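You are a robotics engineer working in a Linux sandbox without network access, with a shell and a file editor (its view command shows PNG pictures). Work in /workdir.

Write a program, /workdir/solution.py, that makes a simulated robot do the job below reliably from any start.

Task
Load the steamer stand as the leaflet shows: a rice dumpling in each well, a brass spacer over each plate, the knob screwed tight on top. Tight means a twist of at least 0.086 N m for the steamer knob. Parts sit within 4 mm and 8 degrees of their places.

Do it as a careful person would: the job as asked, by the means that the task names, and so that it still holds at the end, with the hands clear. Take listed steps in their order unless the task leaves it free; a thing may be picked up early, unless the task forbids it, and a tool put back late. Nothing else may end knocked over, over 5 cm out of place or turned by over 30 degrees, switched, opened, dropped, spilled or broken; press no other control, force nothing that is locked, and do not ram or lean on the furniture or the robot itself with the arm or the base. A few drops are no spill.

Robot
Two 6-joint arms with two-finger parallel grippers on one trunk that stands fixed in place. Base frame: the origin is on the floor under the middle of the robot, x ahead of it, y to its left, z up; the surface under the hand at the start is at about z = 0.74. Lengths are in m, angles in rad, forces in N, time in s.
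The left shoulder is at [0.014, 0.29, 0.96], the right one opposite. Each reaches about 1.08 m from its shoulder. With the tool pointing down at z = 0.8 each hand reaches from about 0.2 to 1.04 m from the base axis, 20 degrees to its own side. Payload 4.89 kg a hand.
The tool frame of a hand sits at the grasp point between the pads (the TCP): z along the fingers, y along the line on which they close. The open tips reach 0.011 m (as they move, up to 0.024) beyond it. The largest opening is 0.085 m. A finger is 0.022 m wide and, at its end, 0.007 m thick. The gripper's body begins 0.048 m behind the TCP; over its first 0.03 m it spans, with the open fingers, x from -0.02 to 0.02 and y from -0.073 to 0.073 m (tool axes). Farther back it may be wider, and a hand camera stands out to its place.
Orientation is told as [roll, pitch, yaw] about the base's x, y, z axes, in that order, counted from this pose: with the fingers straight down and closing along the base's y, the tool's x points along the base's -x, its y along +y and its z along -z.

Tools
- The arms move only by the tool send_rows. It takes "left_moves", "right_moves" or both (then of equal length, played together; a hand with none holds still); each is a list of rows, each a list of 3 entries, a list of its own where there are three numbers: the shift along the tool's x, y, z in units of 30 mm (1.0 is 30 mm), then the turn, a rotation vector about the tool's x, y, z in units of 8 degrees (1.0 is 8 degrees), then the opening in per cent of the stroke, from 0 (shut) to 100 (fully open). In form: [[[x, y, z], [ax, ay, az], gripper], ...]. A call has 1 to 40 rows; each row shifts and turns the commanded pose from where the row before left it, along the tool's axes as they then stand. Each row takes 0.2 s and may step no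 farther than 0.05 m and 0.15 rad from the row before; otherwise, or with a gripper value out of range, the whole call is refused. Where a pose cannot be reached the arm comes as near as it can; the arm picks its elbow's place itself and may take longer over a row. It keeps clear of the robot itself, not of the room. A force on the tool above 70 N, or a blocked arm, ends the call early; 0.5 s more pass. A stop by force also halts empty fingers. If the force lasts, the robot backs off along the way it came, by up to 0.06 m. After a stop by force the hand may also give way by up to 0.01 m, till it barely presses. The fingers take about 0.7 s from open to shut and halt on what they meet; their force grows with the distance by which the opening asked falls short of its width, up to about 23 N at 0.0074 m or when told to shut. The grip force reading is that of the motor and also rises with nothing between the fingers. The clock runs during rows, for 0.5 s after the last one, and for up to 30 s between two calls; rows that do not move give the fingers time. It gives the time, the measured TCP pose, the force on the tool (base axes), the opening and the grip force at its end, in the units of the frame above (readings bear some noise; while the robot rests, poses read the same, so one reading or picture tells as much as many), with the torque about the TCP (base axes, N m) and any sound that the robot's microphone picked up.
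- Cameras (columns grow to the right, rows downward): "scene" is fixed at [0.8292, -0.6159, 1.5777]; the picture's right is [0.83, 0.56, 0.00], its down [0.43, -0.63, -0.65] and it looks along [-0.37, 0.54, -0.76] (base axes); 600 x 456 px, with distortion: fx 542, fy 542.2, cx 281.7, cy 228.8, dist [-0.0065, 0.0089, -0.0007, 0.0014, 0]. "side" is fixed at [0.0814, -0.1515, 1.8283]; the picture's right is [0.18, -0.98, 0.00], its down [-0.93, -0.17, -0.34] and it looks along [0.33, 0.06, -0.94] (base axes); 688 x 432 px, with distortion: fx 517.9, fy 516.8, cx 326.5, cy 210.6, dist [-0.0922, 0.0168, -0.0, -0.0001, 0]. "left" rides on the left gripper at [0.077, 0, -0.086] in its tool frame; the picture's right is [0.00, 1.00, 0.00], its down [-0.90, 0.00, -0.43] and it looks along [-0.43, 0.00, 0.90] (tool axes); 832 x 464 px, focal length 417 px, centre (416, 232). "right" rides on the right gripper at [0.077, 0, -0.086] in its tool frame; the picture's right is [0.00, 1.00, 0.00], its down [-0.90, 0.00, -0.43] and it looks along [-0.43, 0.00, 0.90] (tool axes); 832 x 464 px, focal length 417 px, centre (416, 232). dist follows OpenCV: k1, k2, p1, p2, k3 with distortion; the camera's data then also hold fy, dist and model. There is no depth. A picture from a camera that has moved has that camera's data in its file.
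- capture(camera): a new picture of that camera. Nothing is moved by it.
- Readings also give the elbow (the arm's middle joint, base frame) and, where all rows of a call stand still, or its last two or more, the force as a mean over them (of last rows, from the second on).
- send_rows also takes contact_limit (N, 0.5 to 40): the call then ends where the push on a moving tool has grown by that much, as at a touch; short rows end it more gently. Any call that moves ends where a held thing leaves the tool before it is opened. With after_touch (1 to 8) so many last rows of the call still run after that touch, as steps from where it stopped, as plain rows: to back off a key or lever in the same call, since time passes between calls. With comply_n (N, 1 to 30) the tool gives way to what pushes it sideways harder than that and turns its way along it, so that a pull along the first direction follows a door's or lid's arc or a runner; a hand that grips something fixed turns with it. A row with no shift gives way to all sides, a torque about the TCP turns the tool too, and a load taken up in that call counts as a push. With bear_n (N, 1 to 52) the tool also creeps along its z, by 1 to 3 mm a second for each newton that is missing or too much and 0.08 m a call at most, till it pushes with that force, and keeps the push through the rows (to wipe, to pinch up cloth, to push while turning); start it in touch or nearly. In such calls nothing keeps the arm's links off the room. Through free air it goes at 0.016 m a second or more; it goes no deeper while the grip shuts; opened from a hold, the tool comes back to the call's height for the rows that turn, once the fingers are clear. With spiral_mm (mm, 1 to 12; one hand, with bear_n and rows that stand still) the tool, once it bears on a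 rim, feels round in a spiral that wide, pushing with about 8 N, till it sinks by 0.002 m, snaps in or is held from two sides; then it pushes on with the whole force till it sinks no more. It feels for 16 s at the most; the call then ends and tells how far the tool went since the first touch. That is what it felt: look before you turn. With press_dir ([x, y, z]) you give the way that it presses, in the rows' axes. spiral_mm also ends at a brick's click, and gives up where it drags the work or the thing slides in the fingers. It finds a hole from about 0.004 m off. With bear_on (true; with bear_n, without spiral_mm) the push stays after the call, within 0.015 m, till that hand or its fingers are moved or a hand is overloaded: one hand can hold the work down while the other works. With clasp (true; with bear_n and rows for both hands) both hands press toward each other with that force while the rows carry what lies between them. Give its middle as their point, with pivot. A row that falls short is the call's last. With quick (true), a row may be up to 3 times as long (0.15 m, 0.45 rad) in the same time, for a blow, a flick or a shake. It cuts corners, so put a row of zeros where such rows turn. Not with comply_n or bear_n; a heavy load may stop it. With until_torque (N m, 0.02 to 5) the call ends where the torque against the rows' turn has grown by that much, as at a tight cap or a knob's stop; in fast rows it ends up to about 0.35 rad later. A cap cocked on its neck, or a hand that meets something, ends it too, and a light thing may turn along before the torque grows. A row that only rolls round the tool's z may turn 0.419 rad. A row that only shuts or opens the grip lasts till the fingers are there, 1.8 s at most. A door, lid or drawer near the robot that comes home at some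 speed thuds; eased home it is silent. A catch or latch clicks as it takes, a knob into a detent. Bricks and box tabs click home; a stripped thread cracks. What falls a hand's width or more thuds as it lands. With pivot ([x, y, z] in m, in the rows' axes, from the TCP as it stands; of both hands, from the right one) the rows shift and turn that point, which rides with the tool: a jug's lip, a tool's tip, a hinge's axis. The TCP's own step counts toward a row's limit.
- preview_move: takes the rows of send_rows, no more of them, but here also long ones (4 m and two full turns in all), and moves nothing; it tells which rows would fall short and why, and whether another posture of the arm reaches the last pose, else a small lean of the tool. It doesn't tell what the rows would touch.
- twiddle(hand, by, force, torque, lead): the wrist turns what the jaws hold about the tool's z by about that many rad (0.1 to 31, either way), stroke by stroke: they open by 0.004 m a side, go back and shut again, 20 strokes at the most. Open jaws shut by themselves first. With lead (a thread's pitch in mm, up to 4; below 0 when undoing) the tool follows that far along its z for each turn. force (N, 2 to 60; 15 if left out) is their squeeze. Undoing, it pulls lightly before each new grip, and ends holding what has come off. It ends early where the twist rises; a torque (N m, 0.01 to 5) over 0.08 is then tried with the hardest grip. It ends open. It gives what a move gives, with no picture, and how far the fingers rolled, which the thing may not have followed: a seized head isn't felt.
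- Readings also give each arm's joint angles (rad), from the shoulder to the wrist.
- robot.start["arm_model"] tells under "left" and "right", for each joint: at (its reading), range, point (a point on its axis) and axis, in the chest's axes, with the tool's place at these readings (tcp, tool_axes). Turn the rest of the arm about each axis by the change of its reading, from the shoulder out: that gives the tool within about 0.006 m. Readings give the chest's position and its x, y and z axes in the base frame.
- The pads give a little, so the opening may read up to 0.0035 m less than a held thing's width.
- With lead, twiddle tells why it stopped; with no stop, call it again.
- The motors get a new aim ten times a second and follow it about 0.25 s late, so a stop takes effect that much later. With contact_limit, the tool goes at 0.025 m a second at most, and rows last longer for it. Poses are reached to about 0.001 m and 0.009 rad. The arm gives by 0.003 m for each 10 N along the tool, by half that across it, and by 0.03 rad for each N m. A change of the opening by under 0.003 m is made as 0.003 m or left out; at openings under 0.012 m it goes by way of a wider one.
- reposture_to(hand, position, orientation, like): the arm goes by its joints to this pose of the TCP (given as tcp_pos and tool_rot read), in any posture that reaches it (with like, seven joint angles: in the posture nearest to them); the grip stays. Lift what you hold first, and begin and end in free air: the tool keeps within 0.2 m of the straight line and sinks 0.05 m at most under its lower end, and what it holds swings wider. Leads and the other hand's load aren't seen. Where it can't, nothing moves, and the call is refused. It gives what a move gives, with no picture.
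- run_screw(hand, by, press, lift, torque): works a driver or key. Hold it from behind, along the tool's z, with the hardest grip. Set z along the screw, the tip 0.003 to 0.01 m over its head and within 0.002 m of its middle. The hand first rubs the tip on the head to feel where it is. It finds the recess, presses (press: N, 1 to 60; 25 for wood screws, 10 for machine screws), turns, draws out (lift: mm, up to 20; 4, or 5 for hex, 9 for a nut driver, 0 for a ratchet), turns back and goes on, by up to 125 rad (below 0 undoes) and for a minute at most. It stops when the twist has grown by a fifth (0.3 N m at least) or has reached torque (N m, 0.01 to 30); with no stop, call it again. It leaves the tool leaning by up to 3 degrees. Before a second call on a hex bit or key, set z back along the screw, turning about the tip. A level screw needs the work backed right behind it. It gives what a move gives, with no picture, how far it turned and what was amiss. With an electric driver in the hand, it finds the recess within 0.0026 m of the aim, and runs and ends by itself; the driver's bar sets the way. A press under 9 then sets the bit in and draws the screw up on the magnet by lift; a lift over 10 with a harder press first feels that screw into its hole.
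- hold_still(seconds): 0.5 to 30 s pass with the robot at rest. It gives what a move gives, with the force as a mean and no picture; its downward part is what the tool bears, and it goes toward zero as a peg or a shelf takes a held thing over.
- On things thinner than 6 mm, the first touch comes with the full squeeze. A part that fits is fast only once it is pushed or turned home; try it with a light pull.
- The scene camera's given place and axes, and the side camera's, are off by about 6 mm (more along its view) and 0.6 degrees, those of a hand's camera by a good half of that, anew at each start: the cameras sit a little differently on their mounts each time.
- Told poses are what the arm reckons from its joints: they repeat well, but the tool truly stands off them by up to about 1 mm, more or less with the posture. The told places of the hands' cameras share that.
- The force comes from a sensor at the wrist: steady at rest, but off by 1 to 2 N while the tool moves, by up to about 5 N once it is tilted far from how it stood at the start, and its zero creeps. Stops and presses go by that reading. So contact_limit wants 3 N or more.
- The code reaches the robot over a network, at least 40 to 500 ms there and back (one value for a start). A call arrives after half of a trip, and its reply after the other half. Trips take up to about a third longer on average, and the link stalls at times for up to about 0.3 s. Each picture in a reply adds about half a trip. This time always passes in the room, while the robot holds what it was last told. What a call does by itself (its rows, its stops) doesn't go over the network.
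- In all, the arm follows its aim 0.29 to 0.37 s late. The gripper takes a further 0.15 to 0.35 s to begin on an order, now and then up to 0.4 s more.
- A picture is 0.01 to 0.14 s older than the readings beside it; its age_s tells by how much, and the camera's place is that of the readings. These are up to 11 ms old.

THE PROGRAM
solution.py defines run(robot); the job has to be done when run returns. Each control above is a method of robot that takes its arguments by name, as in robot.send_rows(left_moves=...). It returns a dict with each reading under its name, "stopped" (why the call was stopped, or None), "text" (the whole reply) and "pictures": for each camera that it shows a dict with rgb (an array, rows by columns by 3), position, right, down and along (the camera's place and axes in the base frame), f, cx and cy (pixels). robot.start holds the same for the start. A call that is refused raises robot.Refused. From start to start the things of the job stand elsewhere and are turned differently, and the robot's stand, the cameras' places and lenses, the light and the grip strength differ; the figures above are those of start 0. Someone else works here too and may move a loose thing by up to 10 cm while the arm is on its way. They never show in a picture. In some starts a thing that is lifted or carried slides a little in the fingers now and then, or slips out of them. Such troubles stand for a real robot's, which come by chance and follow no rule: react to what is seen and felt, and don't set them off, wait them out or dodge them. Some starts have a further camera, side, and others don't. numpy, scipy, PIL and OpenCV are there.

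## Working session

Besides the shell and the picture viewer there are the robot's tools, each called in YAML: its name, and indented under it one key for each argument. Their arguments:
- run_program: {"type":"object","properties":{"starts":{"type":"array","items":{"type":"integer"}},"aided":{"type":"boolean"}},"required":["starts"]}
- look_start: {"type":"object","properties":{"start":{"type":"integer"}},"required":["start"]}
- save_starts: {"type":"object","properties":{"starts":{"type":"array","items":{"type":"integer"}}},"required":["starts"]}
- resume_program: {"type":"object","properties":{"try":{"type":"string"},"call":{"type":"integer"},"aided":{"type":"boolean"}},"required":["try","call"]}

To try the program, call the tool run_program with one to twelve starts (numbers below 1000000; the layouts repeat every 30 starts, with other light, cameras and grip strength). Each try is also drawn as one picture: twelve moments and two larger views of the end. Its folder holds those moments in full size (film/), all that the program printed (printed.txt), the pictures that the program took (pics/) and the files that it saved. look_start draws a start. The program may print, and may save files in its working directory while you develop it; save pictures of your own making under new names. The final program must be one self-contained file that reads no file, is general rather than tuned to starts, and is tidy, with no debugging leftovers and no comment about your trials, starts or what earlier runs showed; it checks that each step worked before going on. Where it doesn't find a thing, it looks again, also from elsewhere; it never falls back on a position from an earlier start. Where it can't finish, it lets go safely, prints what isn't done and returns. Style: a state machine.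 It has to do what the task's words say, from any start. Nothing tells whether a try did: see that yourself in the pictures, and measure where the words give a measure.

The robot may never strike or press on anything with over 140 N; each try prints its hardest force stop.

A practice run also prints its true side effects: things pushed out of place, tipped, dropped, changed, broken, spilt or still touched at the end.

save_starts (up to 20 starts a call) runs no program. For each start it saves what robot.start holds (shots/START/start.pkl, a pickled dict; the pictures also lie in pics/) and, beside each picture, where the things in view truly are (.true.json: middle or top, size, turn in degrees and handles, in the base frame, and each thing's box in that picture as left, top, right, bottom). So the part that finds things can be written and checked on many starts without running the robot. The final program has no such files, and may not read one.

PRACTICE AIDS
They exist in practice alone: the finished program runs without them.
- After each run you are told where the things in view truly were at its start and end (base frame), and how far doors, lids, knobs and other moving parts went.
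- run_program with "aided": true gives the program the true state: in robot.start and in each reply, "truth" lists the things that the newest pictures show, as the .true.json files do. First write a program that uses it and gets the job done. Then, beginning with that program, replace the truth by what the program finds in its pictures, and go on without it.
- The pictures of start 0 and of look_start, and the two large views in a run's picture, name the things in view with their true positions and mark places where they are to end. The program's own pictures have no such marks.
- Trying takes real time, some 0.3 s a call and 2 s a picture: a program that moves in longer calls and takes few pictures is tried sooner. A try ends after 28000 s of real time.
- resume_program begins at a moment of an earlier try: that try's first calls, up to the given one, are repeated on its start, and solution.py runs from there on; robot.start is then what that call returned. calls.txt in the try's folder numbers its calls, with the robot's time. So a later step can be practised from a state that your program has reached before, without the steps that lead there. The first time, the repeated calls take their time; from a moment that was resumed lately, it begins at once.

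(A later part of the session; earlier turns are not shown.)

```bash
cd /workdir; wc -l src/*.py dev/*.py; cat dev/build.sh; cat src/a_geom.py src/b_shapes.py
```

```text
   107 src/a_geom.py
   143 src/b_shapes.py
   371 src/c_vision.py
   219 src/d_hand.py
   239 src/e_scene.py
   596 src/f_job.py
    43 dev/ba0.py
    64 dev/base.py
     4 dev/crop.py
    89 dev/debug.py
    32 dev/e1.py
    28 dev/e2.py
    74 dev/e3.py
    18 dev/e4.py
    23 dev/e5.py
    53 dev/lib.py
    55 dev/meas.py
    31 dev/meas2.py
    29 dev/p11.py
    31 dev/p13.py
    39 dev/p15.py
    39 dev/p16.py
    39 dev/p17.py
    40 dev/p18.py
    31 dev/p19.py
    40 dev/p21.py
    38 dev/p22.py
    40 dev/p23.py
    23 dev/p24.py
    15 dev/rep.py
    13 dev/sheet.py
     6 dev/sub.py
    15 dev/summ.py
  2627 total
#!/bin/bash
cd /workdir; cat src/*.py > solution.py
if [ "$1" != clean ]; then
echo "_STATES='find_stand find_part plan pick carry aim follow_stand thread set_dumpling screw_knob tighten check recover finish calibrate seek_stack reposition turn_plate inspect strays give_up'.split()" >> solution.py
cat dev/debug.py >> solution.py; [ -n "$1" ] && echo "$1" >> solution.py; fi
python3 -c "import ast;ast.parse(open('/workdir/solution.py').read())" && wc -l solution.py
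"""Loads a steamer stand: three plates with a dumpling in each well, a spacer over each plate, the knob on top.

The left hand fetches the plates and the right hand everything else. Parts are found by fitting their
outlines to pictures of the hand cameras. Lengths are in metres; yaw and tilt are in degrees.
"""
import copy
import math
from dataclasses import dataclass, field, replace
from functools import cached_property

import cv2
import numpy as np
from scipy.spatial.transform import Rotation

TABLE = 0.740
UP = np.array([0.0, 0.0, 1.0])


# ---------------------------------------------------------------- geometry

def unit(v):
    return v / (np.linalg.norm(v, axis=-1, keepdims=True) + 1e-12)


def turn(vector):
    return Rotation.from_rotvec(vector).as_matrix()


def turn_of(matrix):
    return Rotation.from_matrix(matrix).as_rotvec()


def about_z(yaw):
    return turn(UP * math.radians(yaw))


def about_y(tilt):
    return turn([0, math.radians(tilt), 0])


def heading(yaw):
    return about_z(yaw)[:, 0]


def bearing(v):
    return math.degrees(math.atan2(v[1], v[0]))


def wrap(angle, period=360.0):
    return (angle + period / 2) % period - period / 2


def apart(a, b):
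    """Distance as seen from above."""
    return math.hypot(a[0] - b[0], a[1] - b[1])


def at_height(point, z):
    return np.array([point[0], point[1], z])


def skew(v):
    return np.cross(np.eye(3), v)


def swing(a, b):
    """The least rotation that takes the direction a to b."""
    axis = np.cross(a, b)
    return turn(unit(axis) * math.atan2(np.linalg.norm(axis), a @ b))


@dataclass
class Pose:
    pos: np.ndarray
    rot: np.ndarray = field(default_factory=lambda: np.eye(3))

    def __matmul__(self, other):
        return Pose(self.place(other.pos), self.rot @ other.rot)

    def inverse(self):
        return Pose(-self.pos @ self.rot, self.rot.T)

    def place(self, points):
        return points @ self.rot.T + self.pos

    def local(self, points):
        return (points - self.pos) @ self.rot

    def shifted(self, shift):
        return Pose(self.pos + shift, self.rot)

    def stepped(self, step):
        """The pose after a shift (step[:3]) and a turn (step[3:]) in the base's axes."""
        return Pose(self.pos + step[:3], turn(step[3:]) @ self.rot)

    def step_from(self, other):
        return np.r_[self.pos - other.pos, turn_of(self.rot @ other.rot.T)]

    @property
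    def yaw(self):
        return bearing(self.rot[:, 0])

    @property
    def lean(self):
        return math.degrees(math.acos(np.clip(self.rot[2, 2], -1, 1)))


# ---------------------------------------------------------------- the parts' shapes

def circle(radius, z, count, centre=(0.0, 0.0)):
    a = np.linspace(0, 2 * math.pi, count, endpoint=False)
    return np.c_[centre[0] + radius * np.cos(a), centre[1] + radius * np.sin(a), np.full(count, z)]


def lobed(radius, z, count=64):
    """The outline of the knob's head."""
    line = circle(1.0, z, count)
    line[:, :2] *= radius * (0.947 + 0.053 * np.cos(8 * np.arctan2(line[:, 1:2], line[:, :1])))
    return line


def frame(x, y, z):
    """Points every 4 mm along a rectangle."""
    corners = np.array([[x[0], y[0], z], [x[1], y[0], z], [x[1], y[1], z], [x[0], y[1], z]])
    return np.vstack([np.linspace(a, b, round(apart(a, b) / 0.004), endpoint=False)
                      for a, b in zip(corners, np.roll(corners, -1, 0))])


def lathe(profile, count=48):
    """Points on the body of revolution with this list of (radius, height)."""
    return np.vstack([circle(radius, z, count) for radius, z in profile])


@dataclass(eq=False)
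class Shape:
    """What a part shows to a camera; its origin is the middle of its foot."""
    name: str
    radius: float
    height: float
    bodies: list = field(default_factory=list)     # convex point sets, each with the number of outline points
    creases: list = field(default_factory=list)    # closed lines
    skirts: list = field(default_factory=list)     # closed lines that show only on the side toward the camera
    spots: np.ndarray = field(default_factory=lambda: np.zeros((0, 3)))
    yaws: tuple = (0,)                              # the turns that look different
    slack: float = 0.0004                           # how far a true outline may stray from this one
    merged: bool = False                            # the bodies show only their common outline

    def contours(self, eye):
        """Points and directions of the edges that are seen from eye, all in the part's own axes."""
        points, ways = [], []
        for line, whole in [(line, True) for line in self.creases] + [(line, False) for line in self.skirts]:
            shown = whole | (((eye - line) * line)[:, :2].sum(1) > 0)
            points.append(line[shown])
            ways.append((np.roll(line, -1, 0) - np.roll(line, 1, 0))[shown])
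        sight = swing(UP, unit(-eye))

        def flatten(solid):
            rays = (solid - eye) @ sight
            return (1000 * rays[:, :2] / rays[:, 2:]).astype(np.float32)

        for body, count in self.bodies:
            hull = body[cv2.convexHull(flatten(body), returnPoints=False).ravel()]
            sides = np.roll(hull, -1, 0) - hull
            run = np.r_[0, np.cumsum(np.linalg.norm(flatten(hull + sides) - flatten(hull), axis=1))]
            marks = (np.arange(count) + 0.5) / count * run[-1]
            side = np.searchsorted(run, marks) - 1
            line = hull[side] + ((marks - run[side]) / np.diff(run)[side])[:, None] * sides[side]
            shown = np.ones(count, bool)
            for cover in [cv2.convexHull(flatten(b)) for b, _ in self.bodies if self.merged and b is not body]:
                shown &= [cv2.pointPolygonTest(cover, point, False) < 0 for point in flatten(line).tolist()]
            points.append(line[shown])
            ways.append(sides[side][shown])
        return np.vstack(points), unit(np.vstack(ways))


WELL_OFFSET = 0.0425
WELLS = np.array([WELL_OFFSET * heading(120 * k) + 0.0025 * UP for k in range(3)])
STEAM_HOLES = np.array([radius * heading(60 + 120 * k + side) + 0.012 * UP for k in range(3) for radius, side in
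                        [(0.044, 0), (0.054, -7), (0.054, 7), (0.063, -13), (0.063, 0), (0.063, 13)]])
DUMPLING_PROFILE = [(0.011, 0.0), (0.0158, 0.003), (0.018, 0.0065), (0.0193, 0.0105), (0.0193, 0.0155),
                    (0.0183, 0.0195), (0.016, 0.0235), (0.0122, 0.0275), (0.001, 0.036)]

PLATE = Shape("plate", 0.075, 0.028,
              bodies=[(lathe([(0.075, 0.0145)], 120), 90), (lathe([(0.012, 0.012), (0.012, 0.028)]), 20)],
              creases=[circle(0.028, 0.012, 20, well) for well in WELLS] + [circle(0.0034, 0.028, 8)],
              spots=STEAM_HOLES, yaws=tuple(range(0, 120, 3)))
PLATE_RIM = Shape("plate", 0.075, 0.028, bodies=PLATE.bodies[:1])
DUMPLING = Shape("dumpling", 0.0185, 0.035, bodies=[(lathe(DUMPLING_PROFILE), 64)], slack=0.0008)
SPACER = Shape("spacer", 0.011, 0.018, bodies=[(lathe([(0.011, 0.0), (0.011, 0.018)]), 48)],
               creases=[circle(0.0034, 0.018, 12)])
KNOB = Shape("knob", 0.016, 0.028, creases=[lobed(0.016, 0.0247), lobed(0.0126, 0.028)],
             skirts=[lobed(0.016, 0.0118)], yaws=tuple(range(0, 45, 5)))
TRAY_FLOOR = TABLE + 0.004
BOARD_TOP = TABLE + 0.008
LEAF_SIDES = np.array([0.1985, 0.219])
TRAY = Shape("tray", 0.19, 0.0125, creases=[frame((-0.1905, 0.1115), (-0.1205, 0.1205), 0.0125)])

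ROD_TOP = TABLE + 0.159
TIER_FEET = [TABLE + 0.012 + 0.046 * tier for tier in range(3)]
KNOB_SEAT = TABLE + 0.150
STAND = Shape("stand", 0.060, 0.159,
              bodies=[(lathe([(0.060, 0.001)], 96), 80), (lathe([(0.0127, 0.004), (0.0127, 0.012)]), 16),
                      (lathe([(0.003, 0.012), (0.003, 0.158)], 24), 50)])
PLATES_ON_ROD = [Shape("plate", 0.075, 0.028, creases=PLATE.creases[:3], spots=STEAM_HOLES, yaws=PLATE.yaws,
                       bodies=PLATE.bodies + [(lathe([(0.003, 0.046), (0.003, ROD_TOP - foot - 0.001)], 24), 30)])
                 for foot in TIER_FEET]
ROD_END = Shape("rod", 0.003, 0.0, bodies=[(lathe([(0.003, -0.025), (0.003, -0.001)], 24), 24)], slack=0.0012)

# The parts' surfaces as points, which the hands keep clear of.
SKINS = {
    "dumpling": lathe(DUMPLING_PROFILE, 20),
    "spacer": lathe([(0.011, 0.0), (0.011, 0.009), (0.011, 0.018), (0.004, 0.018)], 16),
    "knob": lathe([(0.010, 0.0), (0.0155, 0.012), (0.0155, 0.019), (0.0155, 0.025), (0.008, 0.028)], 20),
    "plate": np.vstack([circle(0.075, 0.0145, 72), lathe([(0.012, 0.020), (0.012, 0.028)], 12)]),
    "stand": np.vstack([circle(0.060, 0.002, 48), lathe([(0.003, z) for z in np.linspace(0.012, 0.159, 30)], 4)]),
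    "tray": np.vstack([frame((-0.1905 - out, 0.1115 + out), (-0.1205 - out, 0.1205 + out), z)
                       for out, z in ((0.003, 0.011), (0.0, 0.0125), (-0.002, 0.011), (-0.004, 0.006))]),
}



@dataclass
class Tumble:
    """How a kind of part lies after a fall."""
    shape: Shape      # what it shows from any side
    waist: float      # the height at which it is thickest
    leans: tuple      # the leans at which it comes to rest

    def middle(self, pose):
        return pose.place(UP * self.waist)

    def rest(self, point, rot):
        """The pose in which the part lies on the level of point, with its waist right over it."""
        lowest = ((SKINS[self.shape.name] - UP * self.waist) @ rot[2]).min()
        return Pose(point - UP * lowest - rot[:, 2] * self.waist, rot)

    def rests(self, point):
        return [self.rest(point, about_z(yaw) @ about_y(lean))
                for lean in self.leans for yaw in range(0, 360, 20 if lean % 180 else 360)]


TUMBLES = {
    "dumpling": Tumble(replace(DUMPLING, slack=0.0005), 0.013, (0, 42, 92, 127, 143)),
    "spacer": Tumble(replace(SPACER, creases=[]), 0.009, (0, 90)),
    "knob": Tumble(Shape("knob", 0.016, 0.028, merged=True, slack=0.0007, bodies=[
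        (lathe([(0.010, 0.008), (0.0153, 0.012), (0.0153, 0.0247), (0.012, 0.028)]), 56),
        (lathe([(0.0102, 0.0), (0.0102, 0.010)]), 32)]), 0.017, (0, 60, 90, 180)),
}
```

```bash
cd /workdir; cat src/c_vision.py
```

```text
# ---------------------------------------------------------------- pictures

BINS = 12    # classes of edge direction


class View:
    """One picture of a hand camera. mount corrects the camera's told place and axes (a shift and a turn)."""

    def __init__(self, picture, mount):
        self.rgb = picture["rgb"].astype(np.float32)
        axes = Rotation.from_matrix(np.stack([picture[k] for k in ("right", "down", "along")], 1)).as_matrix()
        self.told = Pose(np.array(picture["position"], float), axes)
        self.mount = mount.copy()
        self.camera = self.told @ Pose(mount[:3], turn(mount[3:]))
        self.f = float(picture["f"])
        self.centre = np.array([picture["cx"], picture["cy"]], float) - 0.5
        self.clear = np.zeros(self.rgb.shape[:2], np.uint8)
        self.clear[4:-4, 4:-4] = 1

    def project(self, points):
        rays = self.camera.local(points)
        return rays[..., :2] / np.maximum(rays[..., 2:], 0.01) * self.f + self.centre

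    def on_level(self, pixels, z):
        """Where the rays through these pixels meet the level z."""
        flat = (np.asarray(pixels, float) - self.centre) / self.f
        rays = np.concatenate([flat, np.ones(flat.shape[:-1] + (1,))], -1) @ self.camera.rot.T
        return self.camera.pos + rays * (z - self.camera.pos[2]) / np.minimum(rays[..., 2:], -0.05)

    def pixel_size(self, point):
        return max(self.camera.local(point)[2], 0.05) / self.f

    def without(self, things, margin):
        """The same view with the outlines of these convex point sets left out of all measurements."""
        view = copy.copy(self)
        view.clear = self.clear.copy()
        for points in things:
            hull = cv2.convexHull(np.round(np.clip(self.project(points), -4000, 4000)).astype(np.int32))
            cv2.fillConvexPoly(view.clear, hull, 0)
            cv2.polylines(view.clear, [hull], True, 0, 2 * margin)
        return view

    def index(self, pixels):
        """Flat indices of pixels; those outside the picture land on its hidden border."""
        rows, columns = self.clear.shape
        return (np.clip(pixels[..., 1] + 0.5, 0, rows - 1).astype(np.int32) * columns
                + np.clip(pixels[..., 0] + 0.5, 0, columns - 1).astype(np.int32))

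    def sees(self, pixels):
        return self.clear.ravel()[self.index(pixels)] > 0

    @staticmethod
    def sample(image, pixels):
        grid = np.ascontiguousarray(pixels, np.float32).reshape(len(pixels), -1, 2)
        values = cv2.remap(image, grid, None, cv2.INTER_LINEAR, borderMode=cv2.BORDER_REPLICATE)
        return values.reshape(pixels.shape[:-1] + image.shape[2:])

    @cached_property
    def smooth(self):
        return cv2.GaussianBlur(self.rgb, (0, 0), 0.9)

    @cached_property
    def grey(self):
        return self.smooth.mean(2)

    @cached_property
    def slopes(self):
        return [cv2.Sobel(self.smooth, cv2.CV_32F, *order, scale=1 / (8 * math.sqrt(3))) for order in ((1, 0), (0, 1))]

    @cached_property
    def level(self):
        return cv2.GaussianBlur(self.grey, (0, 0), 4) + 25

    @cached_property
    def edge_maps(self):
        """For each direction, how near each pixel lies to an edge whose normal has that direction (0 to 1)."""
        gx, gy = self.slopes
        xx, yy, xy = (gx * gx).sum(2), (gy * gy).sum(2), (gx * gy).sum(2)
        angle = 0.5 * np.arctan2(2 * xy, xx - yy)
        strength = np.sqrt(np.hypot(xx - yy, 2 * xy))
        grid = np.dstack(np.meshgrid(*[np.arange(n, dtype=np.float32) for n in strength.shape[::-1]]))
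        across = np.dstack([np.cos(angle), np.sin(angle)])
        crest = (strength >= self.sample(strength, grid + across)) & (strength >= self.sample(strength, grid - across))
        weight = np.clip((strength / self.level - 0.008) / 0.022, 0, 1) * crest
        maps = []
        for k in range(BINS):
            facing = np.clip((np.cos(2 * (angle - k * math.pi / BINS)) - 0.6) / 0.25, 0, 1)
            near = cv2.dilate((weight * facing).astype(np.float32), np.ones((3, 3), np.uint8))
            maps.append(cv2.GaussianBlur(near, (0, 0), 1.0).ravel())
        return np.array(maps)

    @cached_property
    def spot_strength(self):
        """How much darker each pixel is than its ring of neighbours."""
        best = np.zeros_like(self.grey)
        for size in (1.0, 2.2):
            image = cv2.GaussianBlur(np.log(self.grey + 25), (0, 0), size)
            xx, yy, xy = (cv2.Sobel(image, cv2.CV_32F, *order, scale=0.25) for order in ((2, 0), (0, 2), (1, 1)))
            best = np.maximum(best, ((xx + yy) / 2 - np.hypot((xx - yy) / 2, xy)) * (size ** 2 + 1.5))
        return best

    @cached_property
    def spot_map(self):
        near = cv2.dilate(np.clip((self.spot_strength - 0.008) / 0.025, 0, 1), np.ones((3, 3), np.uint8))
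        return cv2.GaussianBlur(near, (0, 0), 1.2).ravel()

    def edges_of(self, shape, pose):
        """The shape's edge points in the base frame, their pixels and their normals in the picture."""
        points, ways = shape.contours(pose.local(self.camera.pos))
        points = pose.place(points)
        pixels = self.project(points)
        along = unit(self.project(points + 0.0005 * ways @ pose.rot.T) - pixels)
        return points, pixels, np.c_[along[:, 1], -along[:, 0]]

    def find_edges(self, pixels, normals, reach):
        """How far along each normal the likeliest edge lies, and how much it is to be trusted."""
        steps = np.arange(-reach - 0.5, reach + 0.51, 0.5)
        line = pixels[:, None] + steps[None, :, None] * normals[:, None]
        aside = np.c_[-normals[:, 1], normals[:, 0]][:, None]
        gx, gy = (sum(self.sample(s, line + k * aside) for k in (-1.5, 0, 1.5)) / 3 for s in self.slopes)
        nx, ny = normals[:, 0, None, None], normals[:, 1, None, None]
        across, along = np.linalg.norm(gx * nx + gy * ny, axis=2), np.linalg.norm(gy * nx - gx * ny, axis=2)
        crest = (across[:, 1:-1] >= across[:, :-2]) & (across[:, 1:-1] > across[:, 2:])
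        crest &= (across > 1.5 * along)[:, 1:-1] & self.sees(line)[:, 1:-1]
        merit = crest * across[:, 1:-1] * np.exp(-(steps[1:-1] / reach) ** 2)
        rows, best = np.arange(len(pixels)), merit.argmax(1) + 1
        before, peak, after = (across[rows, best + k] for k in (-1, 0, 1))
        offset = steps[best] + np.clip(0.25 * (after - before) / (2 * peak - before - after + 1e-6), -0.25, 0.25)
        trust = np.clip((peak / self.sample(self.level, pixels) - 0.005) / 0.02, 0, 1)
        return offset, trust * (merit.max(1) > 0)

    def find_spots(self, pixels, reach):
        """The shift from each pixel to the nearest dark spot, and how much it is to be trusted."""
        steps = np.arange(-math.ceil(reach), math.ceil(reach) + 1)
        grid = np.dstack(np.meshgrid(steps, steps)).reshape(-1, 2)
        around = np.round(pixels)[:, None] + grid
        strength = self.sample(self.spot_strength, around)
        peak = around[np.arange(len(pixels)), (strength * np.exp(-(grid ** 2).sum(1) / (2 * reach) ** 2)).argmax(1)]
        patch = np.dstack(np.meshgrid([-2, -1, 0, 1, 2], [-2, -1, 0, 1, 2])).reshape(-1, 2)
        values = self.sample(self.spot_strength, peak[:, None] + patch)
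        mass = np.maximum(values - 0.4 * values[:, 12:13], 0) + 1e-9
        shift = peak + mass @ patch / mass.sum(1, keepdims=True) - pixels
        return shift, np.clip((values[:, 12] - 0.008) / 0.02, 0, 1) * self.sees(pixels)

    def motion(self, points, origin):
        """How the points' pixels move with a shift of the part and a turn about its origin (n x 2 x 6)."""
        rays = self.camera.local(points)
        slope = np.zeros((len(points), 2, 3))
        slope[:, 0, 0] = slope[:, 1, 1] = 1
        slope[:, :, 2] = -rays[:, :2] / rays[:, 2:]
        slope = slope * (self.f / rays[:, 2, None, None]) @ self.camera.rot.T
        return np.concatenate([slope, np.cross((points - origin)[:, None], slope)], 2)


@dataclass(eq=False)
class Sighting:
    """A shape fitted to one view. info and pull are the normal equations of a further step from pose."""
    shape: Shape
    view: View
    pose: Pose
    info: np.ndarray
    pull: np.ndarray
    match: float     # share of the visible edge points that lie on an edge
    shown: float     # share of the edge points that are visible
    spots: int       # steam holes found in their places


def doubt(across, height, lean=0.2, yaw=30.0):
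    """Standard deviations of a pose, as a step in the base's axes."""
    return np.r_[across, across, height, np.radians([lean, lean, yaw])]


def fit(shape, view, guess, spread, reaches=(5, 3, 2, 2)):
    """Draws the shape onto the edges and spots near guess; spread tells how far guess is in doubt."""
    pose, stiffness = guess, np.diag(1 / spread ** 2)
    play = shape.slack / view.pixel_size(guess.pos)
    for reach in reaches:
        points, pixels, normals = view.edges_of(shape, pose)
        visible = view.sees(pixels)
        miss, trust = view.find_edges(pixels, normals, reach + round(play / 2))
        trust = trust * visible
        rows = np.einsum("ni,nij->nj", normals, view.motion(points, pose.pos))
        edges = len(rows)
        if len(shape.spots):
            points = pose.place(shape.spots)
            shift, spot_trust = view.find_spots(view.project(points), reach)
            rows = np.vstack([rows, view.motion(points, pose.pos).reshape(-1, 6)])
            miss, trust = np.r_[miss, shift.ravel()], np.r_[trust, 4 * np.repeat(spot_trust, 2)]
        scale = max(0.3 * reach, 0.6 * play)
        step = np.zeros(6)
        for _ in range(6):
            weight = trust / (1 + ((miss - rows @ step) / scale) ** 2) / scale ** 2
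            info = rows.T @ (rows * weight[:, None])
            step = np.linalg.solve(info + stiffness, rows.T @ (weight * miss) - stiffness @ pose.step_from(guess))
        pose, miss = pose.stepped(step), miss - rows @ step
    hit = (np.abs(miss) < max(1.2, play)) & (trust > 0.25)
    return Sighting(shape, view, pose, info, rows.T @ (weight * miss), hit[:edges].sum() / max(visible.sum(), 10),
                    visible.mean(), int(hit[edges:].reshape(-1, 2).all(1).sum()))


def rate(shape, view, pose, shifts):
    """For each shift of the pose, how well the shape's edges and spots agree with the picture (0 to 1)."""
    points, _, normals = view.edges_of(shape, pose)
    facing = np.round(np.arctan2(normals[:, 1], normals[:, 0]) * BINS / math.pi).astype(int) % BINS
    index = view.index(view.project(points + shifts[:, None]))
    visible = view.clear.ravel()[index]
    total, count = (view.edge_maps[facing, index] * visible).sum(1), visible.sum(1)
    if len(shape.spots):
        index = view.index(view.project(pose.place(shape.spots) + shifts[:, None]))
        visible = view.clear.ravel()[index]
        total, count = total + 8 * (view.spot_map[index] * visible).sum(1), count + 8 * visible.sum(1)
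    return total / (count + 0.1 * len(points) + 5)


def level_grid(reach, step):
    line = np.arange(-round(reach / step), round(reach / step) + 1) * step
    return np.dstack(np.meshgrid(line, line, 0.0)).reshape(-1, 3)


def best_fit(shape, view, tries, shifts, spread):
    """Fits the shape from that one of the tries, and that shift of it, which agrees best with the picture."""
    rates = np.array([rate(shape, view, pose, shifts) for pose in tries]) - 3 * np.linalg.norm(shifts, axis=1)
    which, where = np.unravel_index(rates.argmax(), rates.shape)
    return fit(shape, view, tries[which].shifted(shifts[where]), spread)


def search(shape, view, guess, spread, reach, yaws=None):
    """Fits the shape within reach of guess, at any of the turns in yaws."""
    ray = guess.pos - view.camera.pos
    rises = [0.0] if spread[2] < 0.004 else [-spread[2], 0.0, spread[2]]
    tries = [Pose(guess.pos + ray * rise / min(ray[2], -0.1), guess.rot @ about_z(yaw))
             for yaw in yaws or shape.yaws for rise in rises]
    return best_fit(shape, view, tries, level_grid(reach, 2 * view.pixel_size(guess.pos)), spread)


def fuse(sightings, guess, spread, mount_spread=1e-6):
    """The pose, and the camera's mount, that suit all the sightings best; also their worst disagreement (m)."""
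    mount = sightings[-1].view.mount
    info = np.diag(1 / np.r_[spread, np.broadcast_to(mount_spread, 6)] ** 2)
    pull, terms = np.zeros(12), []
    for s in sightings:
        ray, axes = s.pose.pos - s.view.camera.pos, s.view.camera.rot
        lever = np.block([[axes, -skew(ray) @ axes], [np.zeros((3, 3)), axes]])
        noise = lever @ np.diag([0.0002 ** 2] * 3 + [0.0008 ** 2] * 3) @ lever.T
        noise[:3, :3] += np.outer(ray, ray) * (0.4 * s.shape.slack / s.shape.radius) ** 2
        soften = np.linalg.inv(np.eye(6) + s.info @ noise)
        rows = np.hstack([np.eye(6), -lever])
        miss = s.pose.step_from(guess) + lever @ (mount - s.view.mount)
        info += rows.T @ soften @ s.info @ rows
        pull += rows.T @ soften @ (s.info @ miss + s.pull)
        terms.append((rows, miss, ray))
    step = np.linalg.solve(info, pull)
    worst = max(np.linalg.norm(np.cross((rows @ step - miss)[:3], unit(ray))) for rows, miss, ray in terms)
    return guess.stepped(step[:6]), mount + step[6:], worst


def scan(shape, view, rest, most):
    """The poses in the whole view, best first, in which the shape would fit; they are level shifts of rest."""
    found = []
    rows, columns = view.clear.shape
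    corners = view.on_level([[0, 0], [columns, 0], [0, rows], [columns, rows]], rest.pos[2])
    low = np.maximum(corners.min(0), view.camera.pos - 0.42)
    high = np.minimum(corners.max(0), view.camera.pos + 0.42)
    for x in np.arange(low[0], high[0] + 0.04, 0.04):
        for y in np.arange(low[1], high[1] + 0.04, 0.04):
            middle = np.array([x, y, rest.pos[2]])
            if np.any(np.abs(view.project(middle) - view.centre) > view.centre + 30):
                continue
            shifts = level_grid(0.021, 2 * view.pixel_size(middle))
            rates = rate(shape, view, Pose(middle, rest.rot), shifts)
            for _ in range(2):
                best = rates.argmax()
                found.append((rates[best], middle + shifts[best]))
                rates = rates * (np.linalg.norm(shifts - shifts[best], axis=1) > shape.radius)
    places = []
    for value, place in sorted(found, key=lambda item: -item[0]):
        if value > 0.3 and len(places) < most and all(apart(place, other) > shape.radius for other in places):
            places.append(place)
    return [Pose(place, rest.rot) for place in places]


def colour_at(view, points):
    """The median colour at those of the points that are in clear view."""
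    pixels = view.project(points)
    pixels = pixels[view.sees(pixels)]
    return np.median(view.sample(view.smooth, pixels), 0) if len(pixels) else np.zeros(3)


def is_brass(colour):
    red, green, blue = colour
    return red > 1.7 * blue + 5 and 0.66 * red < green < 0.97 * red + 3 and green > 1.5 * blue


def is_green(colour):
    return (colour[..., 1] > 1.12 * colour[..., 0]) & (colour[..., 1] > 1.12 * colour[..., 2]) & (colour[..., 1] > 20)


def has_dark_edge(s):
    """Whether a band inside the knob's outline is darker than the ground outside; its middle may glare."""
    _, outline, _ = s.view.edges_of(TUMBLES["knob"].shape, s.pose)
    middle = outline.mean(0)
    bands = s.view.sample(s.view.grey, middle + np.multiply.outer((1.3, 0.94, 0.88, 0.82), outline - middle))
    return np.mean(bands[1:].min(0) < 0.88 * bands[0]) > 0.6


def convinces(s):
    """Whether the sighting really shows its part."""
    if s.shape.name not in TUMBLES:
        return s.shown > 0.15 and (s.match > (0.7 if len(s.shape.spots) else 0.6) or s.match > 0.4 and s.spots >= 4)
    if s.match < 0.52 or s.shown < 0.6:
        return False
    if s.shape.name == "knob":
        return has_dark_edge(s)
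    colour = colour_at(s.view, s.pose.place(circle(0.66 * s.shape.radius, 0.65 * s.shape.height, 16)))
    return is_brass(colour) if s.shape.name == "spacer" else colour.min() > max(25, 0.62 * colour.max())


def shows_rod(view, pos, foot):
    """Whether the rod rises from a stand or plate that stands on the level foot at pos."""
    end = Pose(pos + UP * (ROD_TOP - foot))
    return search(ROD_END, view, end, doubt(0.002, 0.002), 0.003).match > 0.55


def detect(shape, view, z, play=0.003):
    """All the convincing sightings of an upright shape whose foot is within about play of the level z."""
    plate = len(shape.spots) > 0
    spread = doubt(0.004, play, 5 if plate else 0.2)
    found = [search(shape, view, pose, spread, 0.004 if plate else 0.002)
             for pose in scan(PLATE_RIM if plate else shape, view, Pose(UP * z), 5 if plate else 20)]
    found = [s for s in found if convinces(s) and s.shown > 0.55 and (s.spots >= 6 or not plate)]
    return sorted(found, key=lambda s: -s.match)


def detect_fallen(tumble, view, z):
    """All the convincing sightings of a part that lies on its side on the level z."""
    found = [fit(tumble.shape, view, pose, doubt(0.003, 0.002, 1, 10))
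             for rest in tumble.rests(UP * z) if 80 < rest.lean < 100 for pose in scan(tumble.shape, view, rest, 5)]
    return [s for s in found if s.match > 0.65 and convinces(s)]


def attitude(tumble, views, point):
    """How a part lies on the level of point, from its outlines in several views; also how well they match."""
    def sight(pose, lean):
        return [best_fit(tumble.shape, view, [pose], level_grid(0.004, 0.001), doubt(0.002, 0.001, lean, lean))
                for view in views]

    def match(sightings):
        return np.mean([s.match for s in sightings])

    results = []
    for pose, _ in sorted(((pose, match(sight(pose, 0.2))) for pose in tumble.rests(point)), key=lambda r: -r[1])[:5]:
        pose = fuse(sight(pose, 8), pose, doubt(0.004, 0.002, 8, 12))[0]
        results.append((pose, match(sight(pose, 0.2))))
    return max(results, key=lambda result: result[1])


def find_tray(view):
    """The tray's pose, from the green leaf that lines its one end; None unless all the leaf is in view."""
    green = cv2.morphologyEx(is_green(view.smooth).astype(np.uint8) * view.clear, cv2.MORPH_OPEN, np.ones((3, 3)))
    count, labels, stats, _ = cv2.connectedComponentsWithStats(green)
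    if count < 2:
        return None
    ground = view.on_level(np.argwhere(labels == 1 + stats[1:, cv2.CC_STAT_AREA].argmax())[:, ::-1], TRAY_FLOOR)
    centre, sides, yaw = cv2.minAreaRect((ground[:, :2] * 1000).astype(np.float32))
    if np.abs(np.sort(sides) / 1000 - LEAF_SIDES).max() > 0.012:
        return None
    yaw += 0 if sides[0] < sides[1] else 90
    ends = [Pose(at_height(np.array(centre) / 1000, TABLE), about_z(yaw + flip)) for flip in (0, 180)]
    return max(ends, key=lambda pose: rate(TRAY, view, pose, level_grid(0.002, 0.002)).max())
```

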